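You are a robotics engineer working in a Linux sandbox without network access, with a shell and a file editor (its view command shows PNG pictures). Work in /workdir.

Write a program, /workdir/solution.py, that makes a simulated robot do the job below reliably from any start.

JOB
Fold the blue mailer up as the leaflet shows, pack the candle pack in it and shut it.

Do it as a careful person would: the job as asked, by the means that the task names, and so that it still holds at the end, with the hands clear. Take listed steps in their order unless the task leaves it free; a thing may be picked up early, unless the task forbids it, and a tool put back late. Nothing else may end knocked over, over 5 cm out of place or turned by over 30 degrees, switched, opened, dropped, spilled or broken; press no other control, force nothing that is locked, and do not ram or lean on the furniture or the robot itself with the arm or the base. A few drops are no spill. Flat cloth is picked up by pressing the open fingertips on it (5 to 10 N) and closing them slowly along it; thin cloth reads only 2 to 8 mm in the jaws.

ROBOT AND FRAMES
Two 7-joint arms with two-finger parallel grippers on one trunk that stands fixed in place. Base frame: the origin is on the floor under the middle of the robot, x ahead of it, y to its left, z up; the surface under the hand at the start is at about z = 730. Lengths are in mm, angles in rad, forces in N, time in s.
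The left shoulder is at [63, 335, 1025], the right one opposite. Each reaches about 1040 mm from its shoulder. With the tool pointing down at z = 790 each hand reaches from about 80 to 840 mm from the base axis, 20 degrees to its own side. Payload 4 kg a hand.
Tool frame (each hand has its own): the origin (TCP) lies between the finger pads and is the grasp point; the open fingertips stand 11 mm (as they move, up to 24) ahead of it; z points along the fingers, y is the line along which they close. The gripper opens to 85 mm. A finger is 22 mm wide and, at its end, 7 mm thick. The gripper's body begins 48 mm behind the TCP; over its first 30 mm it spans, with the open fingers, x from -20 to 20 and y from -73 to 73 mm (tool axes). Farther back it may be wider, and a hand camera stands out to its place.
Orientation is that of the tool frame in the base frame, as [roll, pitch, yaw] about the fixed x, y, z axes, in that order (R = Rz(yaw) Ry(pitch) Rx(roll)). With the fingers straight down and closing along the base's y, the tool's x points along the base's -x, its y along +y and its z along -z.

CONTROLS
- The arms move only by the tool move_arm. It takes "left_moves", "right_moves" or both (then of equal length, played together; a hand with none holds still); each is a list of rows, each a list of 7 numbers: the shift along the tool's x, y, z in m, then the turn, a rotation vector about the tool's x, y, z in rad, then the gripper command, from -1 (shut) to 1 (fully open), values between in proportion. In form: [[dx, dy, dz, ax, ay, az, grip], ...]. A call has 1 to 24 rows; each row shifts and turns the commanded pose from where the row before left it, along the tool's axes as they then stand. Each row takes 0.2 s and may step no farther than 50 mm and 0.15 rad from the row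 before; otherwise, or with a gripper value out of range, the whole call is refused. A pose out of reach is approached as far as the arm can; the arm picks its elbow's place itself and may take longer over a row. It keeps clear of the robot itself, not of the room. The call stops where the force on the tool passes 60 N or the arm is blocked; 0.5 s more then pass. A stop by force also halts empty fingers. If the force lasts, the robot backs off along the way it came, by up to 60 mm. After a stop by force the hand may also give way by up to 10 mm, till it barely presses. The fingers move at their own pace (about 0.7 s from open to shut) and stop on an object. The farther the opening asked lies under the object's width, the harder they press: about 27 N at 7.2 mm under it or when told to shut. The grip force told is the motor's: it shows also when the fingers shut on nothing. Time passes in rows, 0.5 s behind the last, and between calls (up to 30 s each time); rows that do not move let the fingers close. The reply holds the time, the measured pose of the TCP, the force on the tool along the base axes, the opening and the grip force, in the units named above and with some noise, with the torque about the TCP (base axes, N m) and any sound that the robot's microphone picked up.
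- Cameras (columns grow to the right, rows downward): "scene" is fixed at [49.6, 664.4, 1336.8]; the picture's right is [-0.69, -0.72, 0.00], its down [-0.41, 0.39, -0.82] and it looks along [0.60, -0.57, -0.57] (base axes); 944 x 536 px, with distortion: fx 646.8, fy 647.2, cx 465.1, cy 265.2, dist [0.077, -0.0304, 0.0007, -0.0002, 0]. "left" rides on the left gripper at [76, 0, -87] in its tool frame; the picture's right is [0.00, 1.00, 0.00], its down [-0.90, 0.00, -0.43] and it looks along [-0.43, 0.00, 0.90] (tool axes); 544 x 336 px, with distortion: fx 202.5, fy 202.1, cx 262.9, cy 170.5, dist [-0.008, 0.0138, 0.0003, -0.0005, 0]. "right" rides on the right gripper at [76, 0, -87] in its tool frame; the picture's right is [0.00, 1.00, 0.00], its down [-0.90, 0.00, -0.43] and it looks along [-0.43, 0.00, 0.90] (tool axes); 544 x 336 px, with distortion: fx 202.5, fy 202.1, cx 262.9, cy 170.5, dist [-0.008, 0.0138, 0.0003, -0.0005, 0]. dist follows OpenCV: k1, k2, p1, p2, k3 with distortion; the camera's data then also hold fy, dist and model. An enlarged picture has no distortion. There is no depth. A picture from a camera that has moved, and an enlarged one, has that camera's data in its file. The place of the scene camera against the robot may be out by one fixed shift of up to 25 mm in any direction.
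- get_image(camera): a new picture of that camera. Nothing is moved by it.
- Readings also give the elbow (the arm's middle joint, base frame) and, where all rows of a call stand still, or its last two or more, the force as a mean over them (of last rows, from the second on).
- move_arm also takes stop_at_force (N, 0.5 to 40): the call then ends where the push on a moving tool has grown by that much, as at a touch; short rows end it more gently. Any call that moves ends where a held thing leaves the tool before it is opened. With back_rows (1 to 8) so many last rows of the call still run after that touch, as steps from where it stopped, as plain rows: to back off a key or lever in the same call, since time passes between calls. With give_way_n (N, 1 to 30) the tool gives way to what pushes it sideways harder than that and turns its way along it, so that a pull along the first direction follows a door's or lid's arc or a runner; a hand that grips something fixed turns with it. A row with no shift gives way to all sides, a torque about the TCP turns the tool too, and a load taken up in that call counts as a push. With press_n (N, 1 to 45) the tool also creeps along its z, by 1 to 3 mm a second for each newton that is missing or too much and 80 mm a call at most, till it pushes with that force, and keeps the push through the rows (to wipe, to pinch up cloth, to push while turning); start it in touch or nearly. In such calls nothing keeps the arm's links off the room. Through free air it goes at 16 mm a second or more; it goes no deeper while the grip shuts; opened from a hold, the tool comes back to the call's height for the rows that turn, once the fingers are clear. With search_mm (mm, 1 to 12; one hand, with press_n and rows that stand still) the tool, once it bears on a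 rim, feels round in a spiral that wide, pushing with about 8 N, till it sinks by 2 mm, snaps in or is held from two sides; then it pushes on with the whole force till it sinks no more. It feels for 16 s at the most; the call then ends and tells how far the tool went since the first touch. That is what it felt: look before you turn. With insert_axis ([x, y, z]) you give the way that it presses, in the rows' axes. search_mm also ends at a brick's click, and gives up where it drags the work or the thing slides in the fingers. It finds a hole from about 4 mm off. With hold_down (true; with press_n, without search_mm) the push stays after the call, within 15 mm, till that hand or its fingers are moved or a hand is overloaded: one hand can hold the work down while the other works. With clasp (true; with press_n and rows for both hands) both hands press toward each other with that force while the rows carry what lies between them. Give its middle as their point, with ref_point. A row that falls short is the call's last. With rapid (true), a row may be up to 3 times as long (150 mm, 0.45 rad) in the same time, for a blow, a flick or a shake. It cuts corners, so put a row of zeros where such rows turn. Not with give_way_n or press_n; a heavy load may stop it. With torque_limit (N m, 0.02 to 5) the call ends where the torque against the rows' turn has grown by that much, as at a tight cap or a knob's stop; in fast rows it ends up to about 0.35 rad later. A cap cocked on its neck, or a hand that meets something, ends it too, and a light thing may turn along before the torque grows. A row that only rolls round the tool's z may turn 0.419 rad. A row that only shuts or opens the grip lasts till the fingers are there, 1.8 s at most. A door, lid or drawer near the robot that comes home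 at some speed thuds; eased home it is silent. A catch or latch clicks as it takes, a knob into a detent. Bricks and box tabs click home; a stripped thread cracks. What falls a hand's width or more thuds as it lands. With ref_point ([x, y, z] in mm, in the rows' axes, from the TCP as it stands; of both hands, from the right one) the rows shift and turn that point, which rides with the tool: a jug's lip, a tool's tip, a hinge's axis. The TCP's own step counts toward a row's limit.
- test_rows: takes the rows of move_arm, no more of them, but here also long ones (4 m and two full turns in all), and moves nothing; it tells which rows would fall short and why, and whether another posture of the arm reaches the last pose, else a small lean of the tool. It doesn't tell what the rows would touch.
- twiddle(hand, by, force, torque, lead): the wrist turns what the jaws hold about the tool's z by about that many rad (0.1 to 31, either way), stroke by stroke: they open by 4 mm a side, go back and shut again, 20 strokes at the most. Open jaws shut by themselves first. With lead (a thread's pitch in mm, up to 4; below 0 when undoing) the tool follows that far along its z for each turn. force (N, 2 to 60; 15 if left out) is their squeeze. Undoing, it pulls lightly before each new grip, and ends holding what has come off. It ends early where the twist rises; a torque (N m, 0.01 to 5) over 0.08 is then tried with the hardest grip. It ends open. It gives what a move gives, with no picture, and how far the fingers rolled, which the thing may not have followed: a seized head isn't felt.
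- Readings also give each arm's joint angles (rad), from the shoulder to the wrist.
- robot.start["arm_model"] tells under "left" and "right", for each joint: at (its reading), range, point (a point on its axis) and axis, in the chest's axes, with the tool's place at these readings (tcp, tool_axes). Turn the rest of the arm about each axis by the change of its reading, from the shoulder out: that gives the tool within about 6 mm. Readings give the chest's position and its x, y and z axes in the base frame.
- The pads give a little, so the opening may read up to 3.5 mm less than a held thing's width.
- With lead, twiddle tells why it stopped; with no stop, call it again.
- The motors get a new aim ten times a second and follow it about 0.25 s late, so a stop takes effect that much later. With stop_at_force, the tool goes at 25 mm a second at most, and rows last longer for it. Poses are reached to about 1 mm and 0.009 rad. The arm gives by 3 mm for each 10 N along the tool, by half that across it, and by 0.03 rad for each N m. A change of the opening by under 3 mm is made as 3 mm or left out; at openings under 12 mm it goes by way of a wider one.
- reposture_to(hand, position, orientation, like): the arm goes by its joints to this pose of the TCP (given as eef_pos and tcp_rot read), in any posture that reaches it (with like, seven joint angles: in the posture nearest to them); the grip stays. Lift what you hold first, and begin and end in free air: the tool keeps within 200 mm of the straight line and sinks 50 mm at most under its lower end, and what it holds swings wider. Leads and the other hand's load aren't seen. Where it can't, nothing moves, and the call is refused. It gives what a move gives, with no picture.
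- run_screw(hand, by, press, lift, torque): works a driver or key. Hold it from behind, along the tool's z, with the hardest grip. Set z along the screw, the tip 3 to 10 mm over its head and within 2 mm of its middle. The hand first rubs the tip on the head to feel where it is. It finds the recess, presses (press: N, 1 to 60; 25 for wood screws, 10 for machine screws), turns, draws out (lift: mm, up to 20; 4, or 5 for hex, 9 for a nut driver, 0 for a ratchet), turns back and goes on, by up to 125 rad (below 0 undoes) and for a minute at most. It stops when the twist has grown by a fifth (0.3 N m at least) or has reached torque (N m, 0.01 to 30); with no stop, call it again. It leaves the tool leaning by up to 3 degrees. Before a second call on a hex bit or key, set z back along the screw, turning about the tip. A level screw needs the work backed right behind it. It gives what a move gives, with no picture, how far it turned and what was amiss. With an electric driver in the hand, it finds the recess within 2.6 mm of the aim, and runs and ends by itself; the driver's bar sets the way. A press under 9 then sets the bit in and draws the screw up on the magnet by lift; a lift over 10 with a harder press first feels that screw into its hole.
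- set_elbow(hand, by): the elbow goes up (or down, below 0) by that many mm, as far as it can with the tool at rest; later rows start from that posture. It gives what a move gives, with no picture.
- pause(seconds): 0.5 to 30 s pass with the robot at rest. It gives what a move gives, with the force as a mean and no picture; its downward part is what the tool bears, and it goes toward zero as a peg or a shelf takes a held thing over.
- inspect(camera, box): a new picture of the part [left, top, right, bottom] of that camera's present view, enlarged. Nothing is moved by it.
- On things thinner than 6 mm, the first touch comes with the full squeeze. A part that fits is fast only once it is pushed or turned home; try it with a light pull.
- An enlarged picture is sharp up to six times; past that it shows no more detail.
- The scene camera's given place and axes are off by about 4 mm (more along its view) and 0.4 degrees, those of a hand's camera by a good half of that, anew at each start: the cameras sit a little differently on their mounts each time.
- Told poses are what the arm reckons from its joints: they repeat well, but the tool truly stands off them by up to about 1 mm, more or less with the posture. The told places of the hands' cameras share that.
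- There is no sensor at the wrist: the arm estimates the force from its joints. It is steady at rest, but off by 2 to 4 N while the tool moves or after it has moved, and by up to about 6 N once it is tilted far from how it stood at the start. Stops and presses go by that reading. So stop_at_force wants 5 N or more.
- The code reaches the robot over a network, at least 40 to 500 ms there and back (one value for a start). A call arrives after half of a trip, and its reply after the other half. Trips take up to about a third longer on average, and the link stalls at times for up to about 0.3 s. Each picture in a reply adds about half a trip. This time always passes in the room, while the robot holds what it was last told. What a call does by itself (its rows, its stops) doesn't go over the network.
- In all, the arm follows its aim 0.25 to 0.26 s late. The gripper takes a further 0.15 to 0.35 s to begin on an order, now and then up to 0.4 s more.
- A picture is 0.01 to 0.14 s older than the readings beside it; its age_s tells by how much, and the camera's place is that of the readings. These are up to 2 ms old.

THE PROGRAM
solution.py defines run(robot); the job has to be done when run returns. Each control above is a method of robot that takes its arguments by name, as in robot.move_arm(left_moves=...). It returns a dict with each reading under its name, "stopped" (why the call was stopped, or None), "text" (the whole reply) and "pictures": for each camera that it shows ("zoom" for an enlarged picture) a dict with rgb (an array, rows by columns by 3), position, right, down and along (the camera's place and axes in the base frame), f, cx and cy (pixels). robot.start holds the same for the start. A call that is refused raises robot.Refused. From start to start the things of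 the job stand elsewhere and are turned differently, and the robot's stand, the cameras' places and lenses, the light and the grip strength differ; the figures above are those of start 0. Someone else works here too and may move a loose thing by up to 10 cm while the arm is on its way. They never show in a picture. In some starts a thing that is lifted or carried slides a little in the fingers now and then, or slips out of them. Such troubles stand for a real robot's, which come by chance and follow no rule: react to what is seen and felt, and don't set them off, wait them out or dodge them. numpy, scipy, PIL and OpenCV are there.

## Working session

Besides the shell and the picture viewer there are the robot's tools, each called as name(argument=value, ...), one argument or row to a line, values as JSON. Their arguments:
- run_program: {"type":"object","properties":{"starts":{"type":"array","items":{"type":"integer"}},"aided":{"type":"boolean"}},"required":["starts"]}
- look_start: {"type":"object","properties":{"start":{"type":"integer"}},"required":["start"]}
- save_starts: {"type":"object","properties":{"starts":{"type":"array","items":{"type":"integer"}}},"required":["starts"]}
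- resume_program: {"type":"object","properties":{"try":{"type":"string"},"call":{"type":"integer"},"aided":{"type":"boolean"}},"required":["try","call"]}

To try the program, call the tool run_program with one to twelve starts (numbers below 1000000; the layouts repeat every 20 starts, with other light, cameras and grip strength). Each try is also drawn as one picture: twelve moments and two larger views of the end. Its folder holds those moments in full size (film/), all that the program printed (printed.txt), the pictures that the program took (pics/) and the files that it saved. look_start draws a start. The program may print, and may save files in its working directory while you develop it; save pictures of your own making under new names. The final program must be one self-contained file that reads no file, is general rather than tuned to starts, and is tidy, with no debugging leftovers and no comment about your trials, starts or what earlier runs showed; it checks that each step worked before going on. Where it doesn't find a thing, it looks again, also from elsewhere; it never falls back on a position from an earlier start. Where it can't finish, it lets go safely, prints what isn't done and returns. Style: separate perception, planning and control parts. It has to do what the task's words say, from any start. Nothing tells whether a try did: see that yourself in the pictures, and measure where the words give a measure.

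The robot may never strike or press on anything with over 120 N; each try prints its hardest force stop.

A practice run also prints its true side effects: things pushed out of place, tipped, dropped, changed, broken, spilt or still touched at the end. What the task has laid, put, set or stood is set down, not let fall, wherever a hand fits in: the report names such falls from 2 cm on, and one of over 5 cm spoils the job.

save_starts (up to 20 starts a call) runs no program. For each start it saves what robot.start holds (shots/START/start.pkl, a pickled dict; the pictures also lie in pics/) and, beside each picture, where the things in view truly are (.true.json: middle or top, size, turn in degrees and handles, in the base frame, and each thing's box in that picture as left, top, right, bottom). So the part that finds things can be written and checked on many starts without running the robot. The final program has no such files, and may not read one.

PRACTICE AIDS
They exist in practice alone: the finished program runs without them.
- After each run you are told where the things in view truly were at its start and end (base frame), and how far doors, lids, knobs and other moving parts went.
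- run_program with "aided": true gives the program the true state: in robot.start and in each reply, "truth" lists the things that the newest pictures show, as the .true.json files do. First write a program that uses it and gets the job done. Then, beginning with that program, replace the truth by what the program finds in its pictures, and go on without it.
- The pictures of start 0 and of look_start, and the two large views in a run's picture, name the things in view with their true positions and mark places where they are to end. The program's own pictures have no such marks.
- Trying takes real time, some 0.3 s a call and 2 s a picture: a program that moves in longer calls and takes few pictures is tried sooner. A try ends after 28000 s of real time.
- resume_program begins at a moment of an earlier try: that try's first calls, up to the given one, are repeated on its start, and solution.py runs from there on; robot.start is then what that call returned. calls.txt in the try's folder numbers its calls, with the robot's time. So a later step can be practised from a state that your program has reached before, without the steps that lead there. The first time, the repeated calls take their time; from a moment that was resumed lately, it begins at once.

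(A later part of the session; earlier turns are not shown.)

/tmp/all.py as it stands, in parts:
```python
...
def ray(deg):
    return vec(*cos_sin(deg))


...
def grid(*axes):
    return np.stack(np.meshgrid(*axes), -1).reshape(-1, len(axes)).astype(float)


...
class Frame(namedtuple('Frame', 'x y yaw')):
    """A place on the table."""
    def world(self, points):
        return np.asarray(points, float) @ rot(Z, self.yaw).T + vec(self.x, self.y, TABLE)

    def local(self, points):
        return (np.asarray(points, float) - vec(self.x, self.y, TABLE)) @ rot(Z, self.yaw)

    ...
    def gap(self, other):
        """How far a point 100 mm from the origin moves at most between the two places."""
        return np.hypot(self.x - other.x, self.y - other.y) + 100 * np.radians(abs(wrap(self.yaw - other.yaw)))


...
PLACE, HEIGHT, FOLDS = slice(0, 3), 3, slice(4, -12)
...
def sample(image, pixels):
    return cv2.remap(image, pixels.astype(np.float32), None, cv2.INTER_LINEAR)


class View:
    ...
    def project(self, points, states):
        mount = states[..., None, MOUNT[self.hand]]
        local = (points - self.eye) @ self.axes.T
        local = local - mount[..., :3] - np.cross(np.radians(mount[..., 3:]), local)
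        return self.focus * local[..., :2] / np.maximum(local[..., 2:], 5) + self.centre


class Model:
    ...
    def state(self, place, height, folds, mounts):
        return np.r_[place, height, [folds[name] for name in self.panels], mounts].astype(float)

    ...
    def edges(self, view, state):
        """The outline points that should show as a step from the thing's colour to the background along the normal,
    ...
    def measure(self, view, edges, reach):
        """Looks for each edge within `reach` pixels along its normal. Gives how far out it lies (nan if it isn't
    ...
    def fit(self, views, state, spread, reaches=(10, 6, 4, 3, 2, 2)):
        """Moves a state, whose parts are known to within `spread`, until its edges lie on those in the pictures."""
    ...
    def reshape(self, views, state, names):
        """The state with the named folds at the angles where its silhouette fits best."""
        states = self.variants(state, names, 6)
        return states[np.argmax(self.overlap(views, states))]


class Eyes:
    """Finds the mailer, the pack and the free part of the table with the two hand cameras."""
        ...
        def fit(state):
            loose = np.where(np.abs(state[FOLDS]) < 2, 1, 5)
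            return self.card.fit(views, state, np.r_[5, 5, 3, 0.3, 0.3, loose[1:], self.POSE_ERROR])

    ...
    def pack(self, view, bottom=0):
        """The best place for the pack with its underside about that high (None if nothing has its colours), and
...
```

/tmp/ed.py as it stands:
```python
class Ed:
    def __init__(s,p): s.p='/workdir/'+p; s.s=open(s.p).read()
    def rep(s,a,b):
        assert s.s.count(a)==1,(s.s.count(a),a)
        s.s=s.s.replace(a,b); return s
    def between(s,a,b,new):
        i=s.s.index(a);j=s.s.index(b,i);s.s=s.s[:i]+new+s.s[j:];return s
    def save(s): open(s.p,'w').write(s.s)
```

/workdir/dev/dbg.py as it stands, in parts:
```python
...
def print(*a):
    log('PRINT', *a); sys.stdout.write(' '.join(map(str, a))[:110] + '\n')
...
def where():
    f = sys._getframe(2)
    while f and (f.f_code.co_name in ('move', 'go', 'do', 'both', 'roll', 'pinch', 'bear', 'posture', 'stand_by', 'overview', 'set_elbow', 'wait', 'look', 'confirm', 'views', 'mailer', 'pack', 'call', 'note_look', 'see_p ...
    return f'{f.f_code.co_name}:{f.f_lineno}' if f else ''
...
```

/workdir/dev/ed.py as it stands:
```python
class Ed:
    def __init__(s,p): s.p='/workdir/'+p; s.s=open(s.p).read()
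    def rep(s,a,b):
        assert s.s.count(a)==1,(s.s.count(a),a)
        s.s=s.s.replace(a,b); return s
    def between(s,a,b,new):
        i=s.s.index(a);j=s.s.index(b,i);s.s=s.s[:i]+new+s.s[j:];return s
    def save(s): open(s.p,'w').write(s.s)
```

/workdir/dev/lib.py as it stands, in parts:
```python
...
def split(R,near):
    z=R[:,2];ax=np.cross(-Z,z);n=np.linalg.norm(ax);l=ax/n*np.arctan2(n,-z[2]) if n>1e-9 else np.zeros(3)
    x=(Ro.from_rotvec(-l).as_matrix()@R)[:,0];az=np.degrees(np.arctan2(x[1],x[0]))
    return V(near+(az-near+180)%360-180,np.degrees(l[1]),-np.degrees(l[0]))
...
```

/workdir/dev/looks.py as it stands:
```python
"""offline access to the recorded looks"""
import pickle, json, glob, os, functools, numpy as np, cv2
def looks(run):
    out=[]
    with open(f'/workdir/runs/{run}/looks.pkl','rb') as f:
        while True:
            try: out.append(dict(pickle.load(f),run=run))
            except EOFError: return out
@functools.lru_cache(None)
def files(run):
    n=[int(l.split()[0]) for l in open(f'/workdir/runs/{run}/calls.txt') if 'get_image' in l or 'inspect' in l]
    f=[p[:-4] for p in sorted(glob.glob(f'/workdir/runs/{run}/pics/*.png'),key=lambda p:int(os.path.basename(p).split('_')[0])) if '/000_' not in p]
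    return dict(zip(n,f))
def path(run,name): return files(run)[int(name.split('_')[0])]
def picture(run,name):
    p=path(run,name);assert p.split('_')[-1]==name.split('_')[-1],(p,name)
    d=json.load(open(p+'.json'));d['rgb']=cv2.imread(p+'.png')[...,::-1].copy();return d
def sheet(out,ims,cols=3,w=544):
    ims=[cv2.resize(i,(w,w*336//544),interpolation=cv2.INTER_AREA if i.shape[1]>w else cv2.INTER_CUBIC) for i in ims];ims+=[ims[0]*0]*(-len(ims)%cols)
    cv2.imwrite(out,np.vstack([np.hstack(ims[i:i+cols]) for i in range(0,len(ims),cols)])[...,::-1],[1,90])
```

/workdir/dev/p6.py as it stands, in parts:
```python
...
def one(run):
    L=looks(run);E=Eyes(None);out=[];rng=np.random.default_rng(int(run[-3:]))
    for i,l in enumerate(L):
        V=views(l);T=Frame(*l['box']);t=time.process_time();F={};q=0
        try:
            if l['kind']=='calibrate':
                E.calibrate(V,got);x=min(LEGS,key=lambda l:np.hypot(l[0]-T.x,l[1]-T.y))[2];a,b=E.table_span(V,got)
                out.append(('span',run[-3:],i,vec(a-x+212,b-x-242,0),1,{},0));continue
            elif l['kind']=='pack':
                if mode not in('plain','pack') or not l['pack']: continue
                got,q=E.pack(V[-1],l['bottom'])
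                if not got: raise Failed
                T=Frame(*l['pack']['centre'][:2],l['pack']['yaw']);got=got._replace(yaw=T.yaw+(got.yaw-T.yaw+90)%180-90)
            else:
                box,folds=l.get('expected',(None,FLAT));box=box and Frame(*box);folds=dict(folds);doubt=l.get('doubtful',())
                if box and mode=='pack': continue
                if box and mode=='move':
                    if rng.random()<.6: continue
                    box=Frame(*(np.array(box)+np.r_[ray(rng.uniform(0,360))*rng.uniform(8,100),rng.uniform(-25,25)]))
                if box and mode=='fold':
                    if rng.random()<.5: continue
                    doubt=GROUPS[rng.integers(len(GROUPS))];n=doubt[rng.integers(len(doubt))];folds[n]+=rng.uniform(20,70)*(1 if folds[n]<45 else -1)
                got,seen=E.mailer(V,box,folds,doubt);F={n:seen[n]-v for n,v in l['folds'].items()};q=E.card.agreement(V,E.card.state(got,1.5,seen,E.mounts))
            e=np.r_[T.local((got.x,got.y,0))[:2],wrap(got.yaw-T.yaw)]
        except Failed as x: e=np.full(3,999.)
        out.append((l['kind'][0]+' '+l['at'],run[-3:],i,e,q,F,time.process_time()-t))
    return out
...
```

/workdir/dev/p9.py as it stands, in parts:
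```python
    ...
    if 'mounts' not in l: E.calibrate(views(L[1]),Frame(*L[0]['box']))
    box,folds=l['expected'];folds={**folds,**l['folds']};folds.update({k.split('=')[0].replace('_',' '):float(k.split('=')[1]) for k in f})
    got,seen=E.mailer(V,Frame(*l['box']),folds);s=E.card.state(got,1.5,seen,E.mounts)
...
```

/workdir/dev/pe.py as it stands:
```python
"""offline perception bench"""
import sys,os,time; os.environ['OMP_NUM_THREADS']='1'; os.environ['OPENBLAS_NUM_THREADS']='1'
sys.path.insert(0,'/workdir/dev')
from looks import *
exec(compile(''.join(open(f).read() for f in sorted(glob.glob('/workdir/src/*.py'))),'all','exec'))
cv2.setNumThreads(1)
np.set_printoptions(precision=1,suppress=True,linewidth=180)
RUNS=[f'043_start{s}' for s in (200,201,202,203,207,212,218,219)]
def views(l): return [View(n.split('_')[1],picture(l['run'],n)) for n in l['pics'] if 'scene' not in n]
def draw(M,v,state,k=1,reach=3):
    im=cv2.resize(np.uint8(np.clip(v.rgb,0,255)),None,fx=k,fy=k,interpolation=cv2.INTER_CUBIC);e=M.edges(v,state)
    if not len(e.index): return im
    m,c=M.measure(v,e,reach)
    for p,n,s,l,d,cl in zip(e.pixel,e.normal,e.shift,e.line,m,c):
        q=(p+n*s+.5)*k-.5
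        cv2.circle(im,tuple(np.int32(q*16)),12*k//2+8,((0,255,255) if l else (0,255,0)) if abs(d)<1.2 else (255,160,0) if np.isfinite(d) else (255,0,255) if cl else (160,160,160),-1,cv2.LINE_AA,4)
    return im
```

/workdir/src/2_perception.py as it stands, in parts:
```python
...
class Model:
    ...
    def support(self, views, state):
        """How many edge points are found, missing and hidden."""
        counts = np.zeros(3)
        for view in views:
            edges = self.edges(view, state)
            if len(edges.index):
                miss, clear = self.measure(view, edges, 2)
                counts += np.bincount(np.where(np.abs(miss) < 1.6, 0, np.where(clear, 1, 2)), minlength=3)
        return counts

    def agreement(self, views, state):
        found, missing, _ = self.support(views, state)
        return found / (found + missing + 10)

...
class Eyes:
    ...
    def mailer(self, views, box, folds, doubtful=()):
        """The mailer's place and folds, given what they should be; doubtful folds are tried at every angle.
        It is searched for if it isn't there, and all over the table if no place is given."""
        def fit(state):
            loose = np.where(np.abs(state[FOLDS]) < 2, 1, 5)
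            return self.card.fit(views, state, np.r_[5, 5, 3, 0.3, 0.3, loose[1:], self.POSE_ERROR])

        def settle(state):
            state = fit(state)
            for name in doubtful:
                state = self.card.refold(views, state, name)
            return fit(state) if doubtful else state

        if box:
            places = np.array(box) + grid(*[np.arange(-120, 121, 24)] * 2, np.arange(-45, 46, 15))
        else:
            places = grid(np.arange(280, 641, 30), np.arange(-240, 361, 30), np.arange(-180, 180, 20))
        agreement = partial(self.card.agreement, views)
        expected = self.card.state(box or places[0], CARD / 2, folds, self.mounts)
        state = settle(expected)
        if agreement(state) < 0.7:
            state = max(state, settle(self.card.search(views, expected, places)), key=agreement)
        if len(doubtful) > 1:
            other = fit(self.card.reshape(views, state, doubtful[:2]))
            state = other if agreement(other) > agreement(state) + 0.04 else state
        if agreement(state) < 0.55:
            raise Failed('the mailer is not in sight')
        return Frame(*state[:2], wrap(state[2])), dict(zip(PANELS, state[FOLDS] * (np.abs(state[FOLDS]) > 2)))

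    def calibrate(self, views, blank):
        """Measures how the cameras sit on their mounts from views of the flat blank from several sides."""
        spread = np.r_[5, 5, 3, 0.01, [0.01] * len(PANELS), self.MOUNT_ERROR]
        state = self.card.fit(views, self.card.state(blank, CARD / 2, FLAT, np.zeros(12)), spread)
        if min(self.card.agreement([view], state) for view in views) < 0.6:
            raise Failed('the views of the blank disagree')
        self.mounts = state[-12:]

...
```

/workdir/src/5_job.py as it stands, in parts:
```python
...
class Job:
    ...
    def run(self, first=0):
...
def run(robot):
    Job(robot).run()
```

View /tmp/a.jpg

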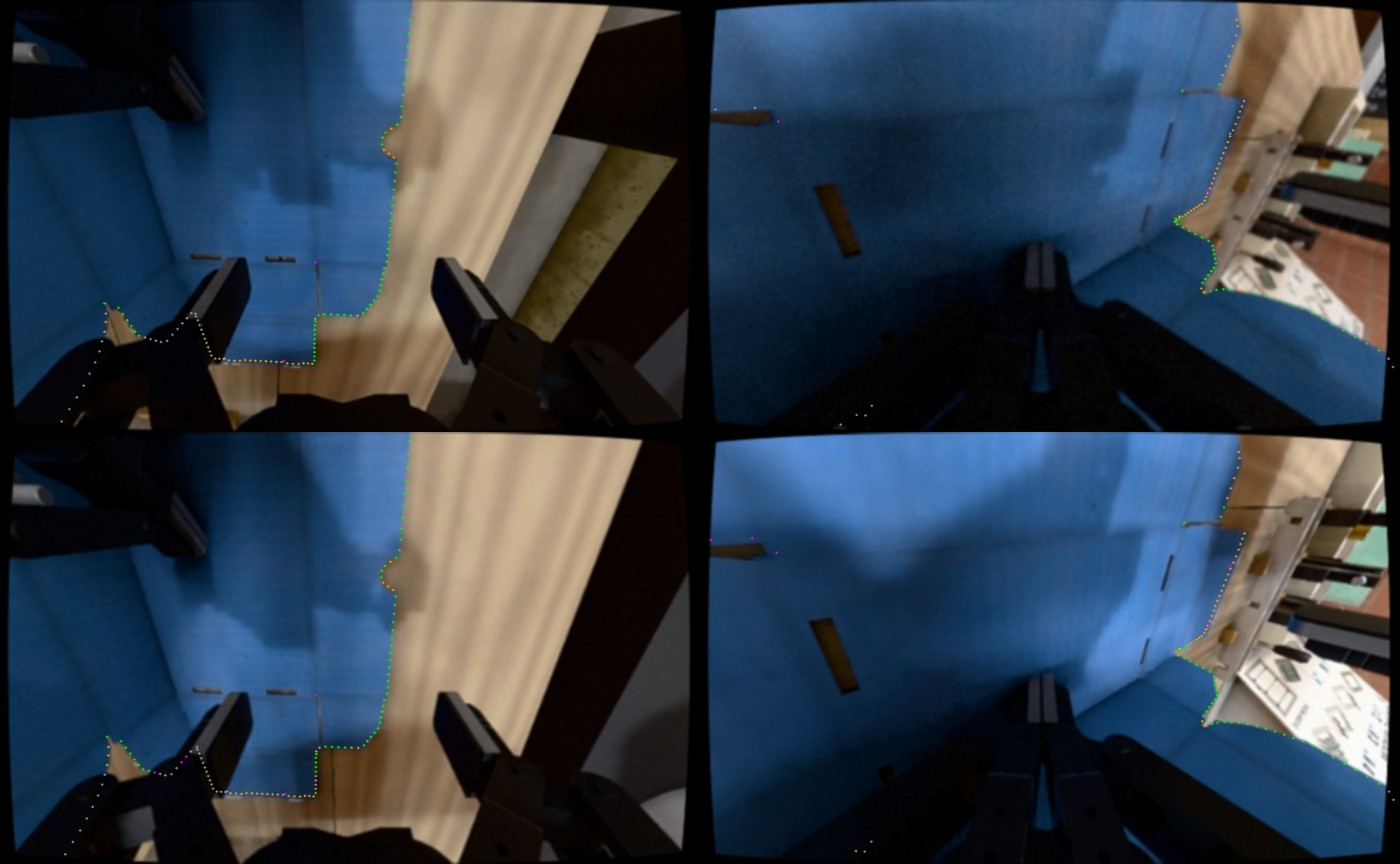

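```bash
cd /workdir/dev && cat > p10.py <<'EOF'
from pe import *
import multiprocessing as mp
def q(M,V,s,reach,tol):
    c=np.zeros(3)
    for v in V:
        e=M.edges(v,s)
        if len(e.index):
            m,cl=M.measure(v,e,reach);c+=np.bincount(np.where(np.abs(m)<tol,0,np.where(cl,1,2)),minlength=3)
    return c[0]/(c[0]+c[1]+10)
def one(run):
    E=Eyes(None);out=[];rng=np.random.default_rng(int(run[-3:]))
    for i,l in enumerate(looks(run)):
        if l['kind']!='mailer' or not l['expected'][0] or i>46: continue
        V=views(l);E.mounts=l['mounts'];T=Frame(*l['box']);box,folds=l['expected']
        for k in range(3):
            b=np.array(box)+(k>0)*np.r_[ray(rng.uniform(0,360))*rng.uniform(8,40*k),rng.uniform(-8,8)*k]
            s=E.card.state(b,1.5,folds,E.mounts);loose=np.where(np.abs(s[FOLDS])<2,1,5)
            s=E.card.fit(V,s,np.r_[5,5,3,.3,.3,loose[1:],E.POSE_ERROR])
            out.append((k,T.gap(Frame(*s[:3])),q(E.card,V,s,2,1.6),q(E.card,V,s,3,2.6),q(E.card,V,s,4,3.6),l['at']))
    return out
with mp.Pool(2) as p: R=sum(p.map(one,[f'044_start{s}' for s in(204,205,206,209,221,227)]),[])
A=np.array([r[:5] for r in R]);good=A[(A[:,0]==0)&(A[:,1]<6)];bad=A[A[:,1]>8]
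np.set_printoptions(precision=2)
for c in(2,3,4): print('good',np.percentile(good[:,c],[0,1,5,50]),'bad',np.percentile(bad[:,c],[50,90,97,99,100]))
print(len(good),len(bad),[(round(r[1]),round(r[3],2),r[5]) for r in R if r[1]>8 and r[3]>.62])
print([(round(r[1]),round(r[3],2),r[5]) for r in R if r[0]==0 and (r[3]<.76 or r[1]>5)])
EOF
python3 p10.py
```

```text
multiprocessing.pool.RemoteTraceback: 
"""
Traceback (most recent call last):
  File "/workdir/dev/p10.py", line 16, in one
    b=np.array(box)+(k>0)*np.r_[ray(rng.uniform(0,360))*rng.uniform(8,40*k),rng.uniform(-8,8)*k]
                                                        ~~~~~~~~~~~^^^^^^^^
  File "numpy/random/_generator.pyx", line 1098, in numpy.random._generator.Generator.uniform
  File "numpy/random/_common.pyx", line 635, in numpy.random._common.cont
  File "numpy/random/_common.pyx", line 433, in numpy.random._common.check_constraint
ValueError: high - low < 0
"""

The above exception was the direct cause of the following exception:

Traceback (most recent call last):
  File "/workdir/dev/p10.py", line 21, in <module>
    with mp.Pool(2) as p: R=sum(p.map(one,[f'044_start{s}' for s in(204,205,206,209,221,227)]),[])
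                                ~~~~~^^^^^^^^^^^^^^^^^^^^^^^^^^^^^^^^^^^^^^^^^^^^^^^^^^^^^^^^^
ValueError: high - low < 0
```

```bash
cd /workdir/dev && sed -i 's/uniform(8,40\*k)/uniform(8,10+30*k)/' p10.py && python3 p10.py
```

```text
good [0.65 0.68 0.77 0.85] bad [0.11 0.37 0.48 0.57 0.69]
good [0.75 0.77 0.8  0.87] bad [0.15 0.4  0.57 0.61 0.74]
good [0.76 0.79 0.81 0.88] bad [0.18 0.43 0.59 0.64 0.76]
211 243 [(9, np.float64(0.74), 'roll_side:1155'), (22, np.float64(0.63), 'roll_side:1160')]
[(1, np.float64(0.75), 'hold_front:992')]
```

```bash
cd /workdir/dev && python3 - <<'EOF'
from ed import Ed
e=Ed('src/2_perception.py')
e.rep("miss, clear = self.measure(view, edges, 2)","miss, clear = self.measure(view, edges, 3)").rep("np.abs(miss) < 1.6","np.abs(miss) < 2.5")
e.rep("if agreement(state) < 0.7:","if agreement(state) < 0.76:").rep("if agreement(state) < 0.55:","if agreement(state) < 0.6:")
e.save()
e=Ed('dev/p6.py')
e.rep("V=views(l);T=Frame(*l['box'])","E.mounts=l.get('mounts',E.mounts);V=views(l);T=Frame(*l['box'])")
e.save()
e=Ed('dev/pe.py')
e.rep("RUNS=[f'043_start{s}' for s in (200,201,202,203,207,212,218,219)]","RUNS=[os.path.basename(d) for d in sorted(glob.glob('/workdir/runs/%s_*'%os.environ.get('R','044')))]")
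e.save()
EOF
time python3 p6.py plain; time python3 p6.py move | grep -v "^p\|span"
```

```text
m find_mailer:950    20 max [2.  3.  0.3] q 0.88 t 5.9 lw-21@204,55 rw-23@221,51 lt-9@209,47 
span                 6 max [ 1.6 10.   0. ] q 1.00 t 0.0  
p survey:1037        6 max [1.8 1.3 0.4] q 1.00 t 0.1  BAD 204,2[ 0. -6.  0.]q0.00 
p find_pack:964      32 max [2.2 2.3 0.9] q 0.00 t 0.1  BAD 204,3[-363.  -82.  -84.]q0.00 BAD 204,4[ 4. -0.  0.]q1.00 BAD 204,14[-363.  -76.  -83.]q0.00 BAD 204,15[ 4. -1.  0.]q1.00 9
m slide_blank:1044   6 max [1.3 0.8 0.2] q 0.94 t 0.3  
m take_ear:1071      6 max [1.6 1.  0.3] q 0.84 t 0.3  
m take_ear:1073      6 max [1.8 1.1 0.1] q 0.82 t 0.2  
m slide_blank:1056   6 max [1.4 0.7 0.1] q 0.81 t 3.1  
m take_ear:1064      6 max [1.5 0.9 0.1] q 0.83 t 0.3  
m raise_back:1094    6 max [1.4 0.6 0.1] q 0.88 t 3.9  
m raise_front:1101   7 max [1.5 0.6 0.2] q 0.89 t 0.3  
m raise_front:1105   7 max [0.5 1.1 0.1] q 0.81 t 0.2  
m raise_front:1109   7 max [1.7 2.  0.4] q 0.72 t 0.2  
m turn_ears:1131     24 max [2.  1.6 0.3] q 0.79 t 0.2  
m turn_ears:1139     12 max [2.1 1.5 0.3] q 0.82 t 2.7  
m hold_front:990     18 max [2.4 1.7 0.4] q 0.84 t 0.2  
m hold_front:992     18 max [1.6 1.7 0.4] q 0.75 t 0.5  
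m roll_side:1148     12 max [2.3 3.  0.5] q 0.81 t 0.3  
m roll_side:1155     12 max [1.9 2.5 0.4] q 0.80 t 0.3  
m roll_side:1160     12 max [3.9 2.7 0.3] q 0.74 t 0.3  
p bring_pack:1239    6 max [0.8 0.9 0.5] q 1.00 t 0.1  
m put_pack:1221      6 max [2.8 1.4 0.6] q 0.81 t 0.2  
p put_pack:1222      6 max [0.9 1.8 0.4] q 1.00 t 0.1  
m put_pack:1229      6 max [2.6 1.4 0.5] q 0.81 t 0.3  
p put_pack:1230      6 max [1.  1.8 0.8] q 1.00 t 0.1  
m carry:1017         8 max [0.9 0.9 0.2] q 0.78 t 0.2  
m shut_lid:1277      19 max [0.7 1.5 0.4] q 0.83 t 0.3 lw-23@209,48 rw-26@206,57 lt-9@209,48 
m enter_wings:1299   6 max [1.7 0.9 0.3] q 0.78 t 0.2  
m enter_flap:1325    7 max [0.7 2.8 0.5] q 0.84 t 0.3 lw-17@204,50 rw-17@204,50 
m shut_lid:1291      19 max [1.8 1.9 0.4] q 0.80 t 3.7 lw-18@209,46 rw-27@206,58 lt-10@209,49 
m regrip_front:1008  1 max [0.  0.4 0.1] q 0.86 t 0.2  
m find_mailer:950    14 max [2.  3.  0.3] q 0.88 t 10.7 rw-22@221,51 lw-22@209,47 lt-9@209,47 
m take_ear:1071      2 max [0.4 0.8 0. ] q 0.84 t 0.8  
m raise_back:1094    2 max [0.2 0.3 0.1] q 0.88 t 7.0  
m turn_ears:1139     6 max [1.  1.5 0.3] q 0.82 t 4.8  
m roll_side:1155     5 max [1.7 2.7 0.5] q 0.82 t 0.9  
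m roll_side:1160     5 max [3.2 2.6 0.3] q 0.80 t 0.9  
m hold_front:990     8 max [2.4 1.  0.4] q 0.86 t 0.8  
m carry:1017         5 max [1.  3.4 0.8] q 0.78 t 0.8  
m shut_lid:1277      8 max [0.7 1.5 0.3] q 0.83 t 0.9 lw-16@204,49 rw-25@221,52 
m enter_flap:1325    3 max [0.4 0.9 0.5] q 0.85 t 0.8 lw-17@204,50 rw-17@204,50 
m shut_lid:1291      7 max [0.9 1.7 0.4] q 0.90 t 6.8 lw-17@204,51 rw-27@221,53 
m slide_blank:1044   2 max [0.1 0.4 0.2] q 0.94 t 0.9  
m raise_front:1101   3 max [0.2 0.6 0.1] q 0.91 t 0.9  
m raise_front:1105   2 max [0.2 0.8 0.1] q 0.80 t 0.6  
m turn_ears:1131     6 max [0.3 1.3 0.2] q 0.79 t 0.8  BAD 227,19[3. 4. 2.]q0.79 
m roll_side:1148     4 max [2.4 1.3 0.4] q 0.82 t 0.8  
m hold_front:992     8 max [0.9 1.7 0.4] q 0.78 t 0.8  
m enter_wings:1299   1 max [0.5 0.2 0. ] q 0.89 t 0.7  
m take_ear:1073      3 max [0.7 0.8 0.1] q 0.81 t 0.8  
m slide_blank:1056   2 max [0.2 0.7 0. ] q 0.81 t 4.0  
m take_ear:1064      3 max [1.5 0.9 0.1] q 0.84 t 0.7  
m put_pack:1221      3 max [2.7 2.6 0.4] q 0.83 t 0.8  
m regrip_front:1008  1 max [0.1 0.8 0.1] q 0.86 t 0.7  
m put_pack:1229      1 max [0.6 1.5 0.3] q 0.87 t 0.5  
m raise_front:1109   1 max [1.7 2.  0.2] q 0.76 t 0.6  
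real	2m31.199s
user	4m32.718s
sys	0m0.410s

real	2m4.445s
user	3m46.342s
sys	0m0.570s
```

```bash
cd /workdir/dev && grep "  pack " ../runs/044_*/log.txt | grep -v "clear err" | cut -c8-150; cat > p7.py <<'EOF'
from pe import *
E=Eyes(None);ims=[]
for a in sys.argv[1:]:
    run,i=a.split(',');l=looks(run)[int(i)];v=views(l)[-1];E.mounts=l['mounts'];got,ok=E.pack(v,l['bottom'])
    s=E.candles.state(got,l['bottom']+36,dict.fromkeys(E.candles.panels,-90)|{'base':0},E.mounts)
    ims+=[draw(E.candles,v,s,2),np.uint8(np.dstack([v.kind['yellow']*127+127]*3))]
sheet('/tmp/a.jpg',ims,2,640)
EOF
python3 p7.py 044_start204,2 044_start204,3 044_start204,4
```

```text
/044_start204/log.txt:   pack survey:1037 [ 643.8 -196.1   -5.6] UNCLEAR err[-0.2 -6.1  0.4]
/044_start204/log.txt:   pack find_pack:964 [ 274.6 -234.    90.3] UNCLEAR err[-369.4  -44.   -83.7]
/044_start204/log.txt:   pack find_pack:964 [ 274.8 -228.    90.8] UNCLEAR err[-369.2  -38.   -83.2]
/044_start204/log.txt:   pack find_pack:964 [ 274.5 -232.    90. ] UNCLEAR err[-369.5  -42.   -84. ]
/044_start204/log.txt:   pack find_pack:964 [ 274.7 -230.    90.7] UNCLEAR err[-369.3  -40.   -83.3]
/044_start205/log.txt:   pack find_pack:964 [ 581.5 -223.3  133.5] UNCLEAR err[-0.5 -0.3 -0.5]
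/044_start206/log.txt:   pack find_pack:964 [ 574.6 -124.    43.3] UNCLEAR err[-0.4 -1.   0.3]
/044_start206/log.txt:   pack find_pack:964 [ 574.8 -124.    43.3] UNCLEAR err[-0.2 -1.   0.3]
/044_start206/log.txt:   pack find_pack:964 [221.2 166.4  82.4] UNCLEAR err[-353.8  289.4   39.4]
```

View /tmp/a.jpg

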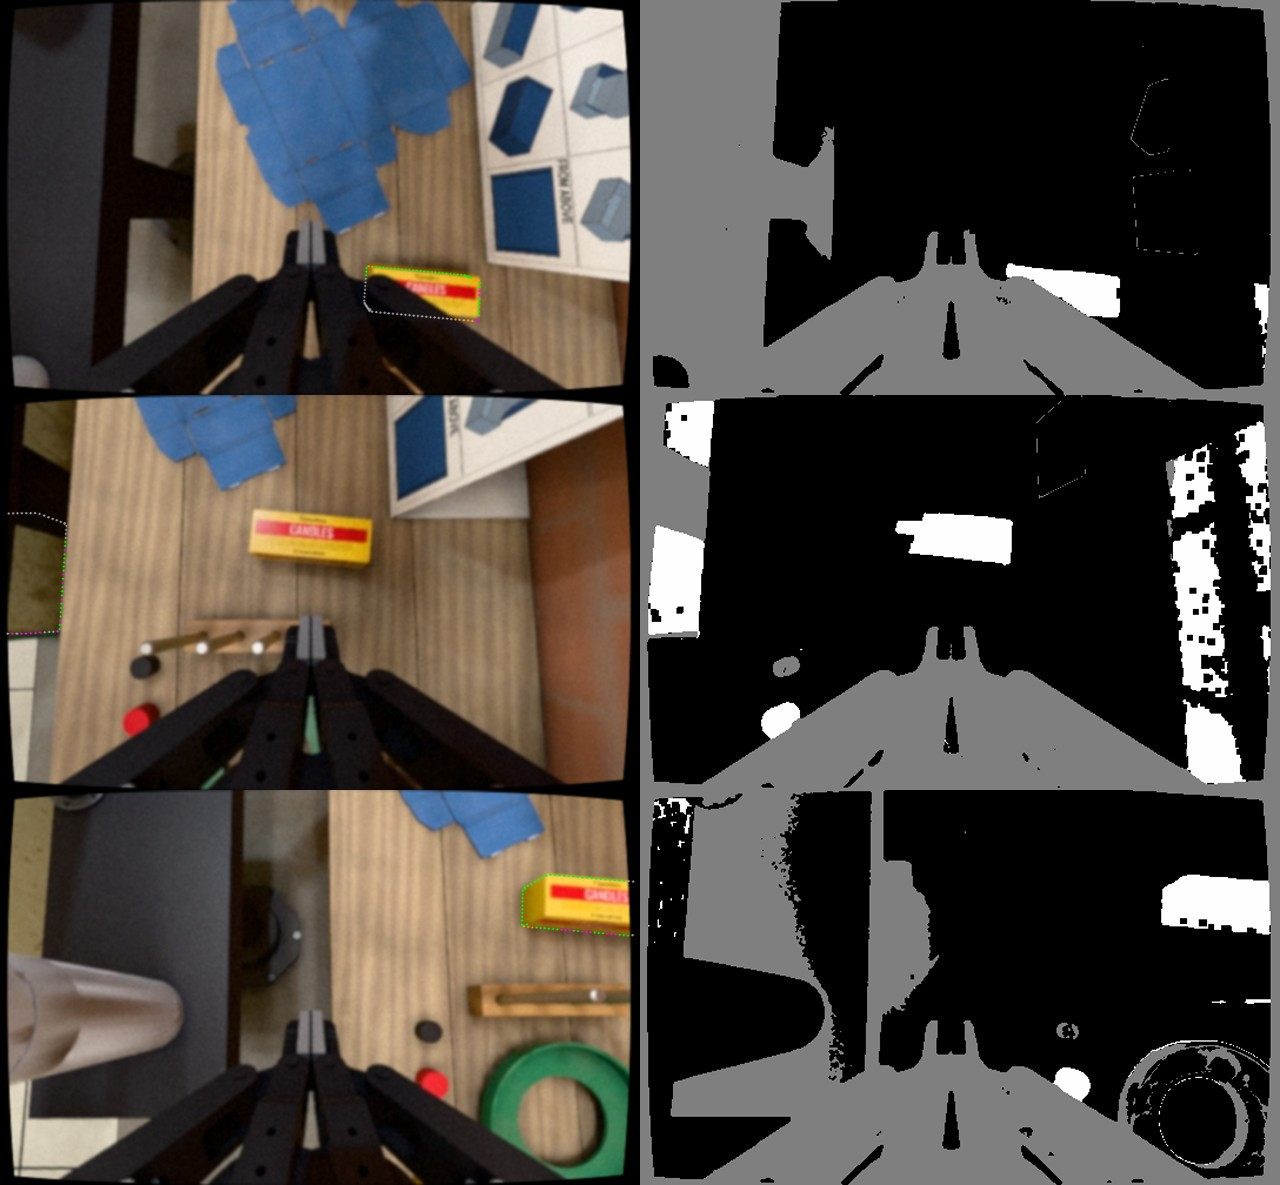

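```bash
cd /workdir/dev && cat > p11.py <<'EOF'
from pe import *
E=Eyes(None);np.set_printoptions(precision=2)
for d in sorted(glob.glob('/workdir/runs/04[34]_*')):
    run=os.path.basename(d);L=[l for l in looks(run) if l['kind']=='pack' and l['pack'] and l['bottom']==0]
    for l in (L[1],L[-1]):
        v=views(l)[-1];t=l['pack'];F=Frame(*t['centre'][:2],t['yaw'])
        def at(P): 
            c=sample(v.rgb,v.project(F.world(P),np.zeros(12))[None]).reshape(-1,3);return c[c[:,0]>50]
        c=at(np.c_[grid(np.arange(-68,69,4),np.arange(-22,23,2)),np.full(35*23,36)]);g=grid(np.arange(-130,131,8),np.arange(-90,91,8));g=g[(abs(g[:,0])>105)|(abs(g[:,1])>65)];w=at(np.c_[g,0*g[:,0]]);w=w[w[:,0]>w[:,2]]
        if len(c)<50: continue
        sat=lambda c:(c[:,0]-c[:,2])/c[:,0];gr=lambda c:c[:,1]/c[:,0];y=c[gr(c)>.65];r=c[gr(c)<.45]
        print(run[4:],'yellow',np.median(y,0).round(),'sat',np.percentile(sat(y),[10,30,50]),'g/r',np.percentile(gr(y),[20,80]),'red %.2f'%(len(r)/len(c)),'sat %.2f'%(np.median(sat(r)) if len(r) else 0),'| wood',np.median(w,0).round(),'sat',np.percentile(sat(w),[50,90]),'g/r',np.percentile(gr(w),[10,50]))
EOF
python3 p11.py
```

```text
start200 yellow [229. 186.  68.] sat [0.63 0.65 0.7 ] g/r [0.81 0.84] red 0.23 sat 0.85 | wood [145. 122.  94.] sat [0.33 0.62] g/r [0.73 0.85]
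start200 yellow [234. 189.  85.] sat [0.14 0.38 0.61] g/r [0.78 0.88] red 0.18 sat 0.79 | wood [106.  84.  56.] sat [0.46 0.92] g/r [0.64 0.8 ]
start201 yellow [248. 199.  66.] sat [0.66 0.71 0.73] g/r [0.81 0.83] red 0.26 sat 0.88 | wood [149. 125.  95.] sat [0.36 0.4 ] g/r [0.82 0.84]
start201 yellow [248. 199.  66.] sat [0.66 0.71 0.73] g/r [0.81 0.83] red 0.26 sat 0.88 | wood [149. 125.  95.] sat [0.36 0.4 ] g/r [0.82 0.84]
start202 yellow [242. 196.  83.] sat [0.6  0.64 0.66] g/r [0.8  0.83] red 0.24 sat 0.83 | wood [151. 121.  88.] sat [0.38 0.6 ] g/r [0.73 0.83]
start202 yellow [240. 195.  58.] sat [0.57 0.68 0.75] g/r [0.76 0.86] red 0.29 sat 0.86 | wood [124.  98.  67.] sat [0.47 0.9 ] g/r [0.66 0.79]
start203 yellow [235. 189.  56.] sat [0.65 0.69 0.76] g/r [0.79 0.83] red 0.26 sat 0.87 | wood [145. 122.  98.] sat [0.32 0.37] g/r [0.82 0.85]
start203 yellow [220. 175.  17.] sat [0.7  0.86 0.92] g/r [0.72 0.82] red 0.29 sat 0.87 | wood [150. 126.  96.] sat [0.33 0.69] g/r [0.77 0.85]
start207 yellow [212. 167.  55.] sat [0.63 0.68 0.74] g/r [0.77 0.82] red 0.24 sat 0.85 | wood [137. 113.  86.] sat [0.35 0.44] g/r [0.79 0.83]
start207 yellow [199. 160.  86.] sat [0.19 0.36 0.52] g/r [0.76 0.87] red 0.21 sat 0.84 | wood [117.  96.  70.] sat [0.37 0.81] g/r [0.64 0.83]
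start212 yellow [213. 169.  65.] sat [0.02 0.28 0.68] g/r [0.79 0.97] red 0.24 sat 0.88 | wood [177. 154. 127.] sat [0.28 0.35] g/r [0.83 0.88]
start212 yellow [239. 192.  55.] sat [0.4  0.66 0.75] g/r [0.74 0.84] red 0.30 sat 0.82 | wood [166. 141. 112.] sat [0.32 0.9 ] g/r [0.66 0.86]
start218 yellow [247. 204.  57.] sat [0.69 0.71 0.77] g/r [0.82 0.85] red 0.27 sat 0.88 | wood [146. 126.  98.] sat [0.3  0.36] g/r [0.84 0.87]
start218 yellow [235. 196.  32.] sat [0.33 0.65 0.87] g/r [0.8  0.91] red 0.31 sat 0.92 | wood [122. 100.  71.] sat [0.4  0.86] g/r [0.7  0.86]
start219 yellow [222. 186.  31.] sat [0.76 0.82 0.86] g/r [0.83 0.86] red 0.25 sat 0.93 | wood [141. 126. 101.] sat [0.28 0.31] g/r [0.88 0.89]
start219 yellow [215. 181.  37.] sat [0.7  0.78 0.82] g/r [0.76 0.87] red 0.30 sat 0.87 | wood [135. 119.  90.] sat [0.32 0.79] g/r [0.74 0.88]
start204 yellow [228. 178.  57.] sat [0.48 0.62 0.74] g/r [0.76 0.81] red 0.16 sat 0.91 | wood [136. 112.  87.] sat [0.36 0.49] g/r [0.76 0.82]
start204 yellow [179. 137.   5.] sat [0.75 0.95 0.97] g/r [0.74 0.79] red 0.27 sat 0.93 | wood [117.  95.  70.] sat [0.39 0.59] g/r [0.72 0.81]
start205 yellow [212. 173.  63.] sat [0.37 0.57 0.69] g/r [0.81 0.86] red 0.18 sat 0.85 | wood [113.  95.  74.] sat [0.34 0.45] g/r [0.78 0.84]
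start205 yellow [192. 154.  14.] sat [0.43 0.88 0.93] g/r [0.77 0.84] red 0.28 sat 0.93 | wood [111.  91.  67.] sat [0.38 0.75] g/r [0.67 0.83]
start206 yellow [253. 209.  98.] sat [0.46 0.55 0.61] g/r [0.78 0.86] red 0.20 sat 0.73 | wood [153. 130. 101.] sat [0.36 0.44] g/r [0.79 0.83]
start206 yellow [201. 156.  50.] sat [0.56 0.67 0.74] g/r [0.72 0.82] red 0.29 sat 0.87 | wood [116.  92.  66.] sat [0.43 0.85] g/r [0.66 0.8 ]
start209 yellow [251. 209.  89.] sat [0.53 0.6  0.64] g/r [0.82 0.86] red 0.25 sat 0.77 | wood [147. 123.  97.] sat [0.33 0.39] g/r [0.81 0.85]
start209 yellow [215. 172.  62.] sat [0.16 0.34 0.7 ] g/r [0.77 0.91] red 0.28 sat 0.83 | wood [114.  94.  69.] sat [0.37 0.84] g/r [0.66 0.82]
start221 yellow [254. 217. 102.] sat [0.36 0.54 0.6 ] g/r [0.82 0.9 ] red 0.17 sat 0.79 | wood [156. 132. 107.] sat [0.32 0.42] g/r [0.8  0.85]
start221 yellow [224. 177.  19.] sat [0.54 0.87 0.91] g/r [0.77 0.82] red 0.31 sat 0.88 | wood [120.  97.  66.] sat [0.41 0.96] g/r [0.63 0.82]
start227 yellow [253. 220.  77.] sat [0.49 0.64 0.69] g/r [0.82 0.9 ] red 0.25 sat 0.80 | wood [174. 147. 119.] sat [0.33 0.45] g/r [0.78 0.84]
start227 yellow [252. 219. 128.] sat [0.05 0.27 0.45] g/r [0.78 0.96] red 0.21 sat 0.82 | wood [153. 124.  93.] sat [0.38 0.91] g/r [0.65 0.83]
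```

```bash
cd /workdir/dev && python3 - <<'EOF'
from ed import Ed
e=Ed('src/2_perception.py')
e.between("        yellow = green - blue","        self.kind =","""        is_blue, lit = blue - red > 0.2 * (blue + red + 20), red > 55
        is_yellow = (green - blue > np.clip(0.55 * red, 30, 62)) & (red > green) | (red - green > 0.55 * red + 15)
        is_yellow = cv2.morphologyEx(np.uint8(is_yellow), cv2.MORPH_CLOSE, np.ones((5, 5))) > 0
        self.strength = {'blue': blue - red, 'yellow': red - blue}
""")
e.save()
EOF
cat > p12.py <<'EOF'
"""pack finding on all recorded looks"""
from pe import *
import multiprocessing as mp
def one(run):
    E=Eyes(None);out=[];L=looks(run)
    if 'mounts' not in L[0] and len(L)>2: E.calibrate(views(L[1]),Frame(*L[0]['box']))
    for i,l in enumerate(L):
        if l['kind']!='pack' or not l['pack'] or l['at'] in('put_pack:833',): continue
        E.mounts=l.get('mounts',E.mounts);v=views(l)[-1];got,ok=E.pack(v,l['bottom']);t=l['pack'];T=Frame(*t['centre'][:2],t['yaw'])
        e=np.r_[T.local((got.x,got.y,0))[:2],(got.yaw-T.yaw+90)%180-90] if got else np.full(3,999.)
        out.append((l['at'],f'{run},{i}',e,ok))
    return out
with mp.Pool(2) as p: R=sum(p.map(one,[os.path.basename(d) for d in sorted(glob.glob('/workdir/runs/0[4-9]*/looks.pkl')) for d in [os.path.dirname(d)] if os.path.basename(d)>'043'],1),[])
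for at in dict.fromkeys(r[0] for r in R):
    Q=[r for r in R if r[0]==at];G=[r for r in Q if r[3]]
    print(at,len(Q),'max clear',np.abs([r[2] for r in G]).max(0) if G else '','unclear:',*[f'{r[1]}{r[2].round()}' for r in Q if not r[3]])
EOF
python3 p12.py; python3 p7.py 044_start204,3 044_start206,3 044_start227,35 2>&1 | tail -1
```

```text
survey:644 8 max clear [2.5 0.5 0.5] unclear: 043_start212,2[135. 555. -29.]
slide_blank:649 8 max clear [2.4 0.5 0.8] unclear: 043_start212,4[ 47. -51.  90.]
take_pack:841 7 max clear [2.6 0.2 1. ] unclear: 043_start202,30[ 0. -1. -0.] 043_start203,33[-3. 24. 21.] 043_start212,33[ 75. -46. -64.] 043_start218,33[ 2. -0.  0.]
take_pack:846 7 max clear [2.1 1.  0.8] unclear:
put_pack:826 7 max clear [0.8 1.4 0.4] unclear:
survey:1037 6 max clear [2.  3.2 1.8] unclear:
find_pack:964 32 max clear [4.4 2.5 1. ] unclear: 044_start206,38[-20.  42.  55.]
bring_pack:1239 6 max clear [0.8 0.7 0.4] unclear:
put_pack:1222 6 max clear [0.5 1.9 0.4] unclear:
put_pack:1230 6 max clear [0.9 1.  0.7] unclear:
KeyError: 'bottom'
```

```bash
cd /workdir/dev && sed -i "s/E.mounts=l\['mounts'\]/E.mounts=l.get('mounts',np.zeros(12))/; s/ims,2,640/ims,4,420/" p7.py && python3 - <<'EOF'
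from looks import *
for r in ('044_start227','044_start206'): print([(i,l['at']) for i,l in enumerate(looks(r)) if l['kind']=='pack'])
EOF
python3 p7.py 044_start204,3 044_start206,3 043_start212,2 043_start212,4 044_start227,33 044_start227,37 044_start206,37 044_start227,35
```

```text
[(2, 'survey:1037'), (3, 'find_pack:964'), (13, 'find_pack:964'), (27, 'find_pack:964'), (31, 'find_pack:964'), (32, 'bring_pack:1239'), (34, 'put_pack:1222'), (36, 'put_pack:1230')]
[(2, 'survey:1037'), (3, 'find_pack:964'), (17, 'find_pack:964'), (32, 'find_pack:964'), (36, 'find_pack:964'), (37, 'find_pack:964'), (38, 'find_pack:964'), (39, 'find_pack:964'), (40, 'bring_pack:1239'), (42, 'put_pack:1222'), (44, 'put_pack:1230')]Traceback (most recent call last):
  File "/workdir/dev/p7.py", line 4, in <module>
    run,i=a.split(',');l=looks(run)[int(i)];v=views(l)[-1];E.mounts=l.get('mounts',np.zeros(12));got,ok=E.pack(v,l['bottom'])
                                                                                                                 ~^^^^^^^^^^
KeyError: 'bottom'
```

```bash
cd /workdir/dev && python3 p7.py 044_start204,3 044_start206,3 043_start212,2 044_start227,32 044_start227,34 044_start227,36 044_start206,37 044_start206,36
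```

```text
(no output)
```

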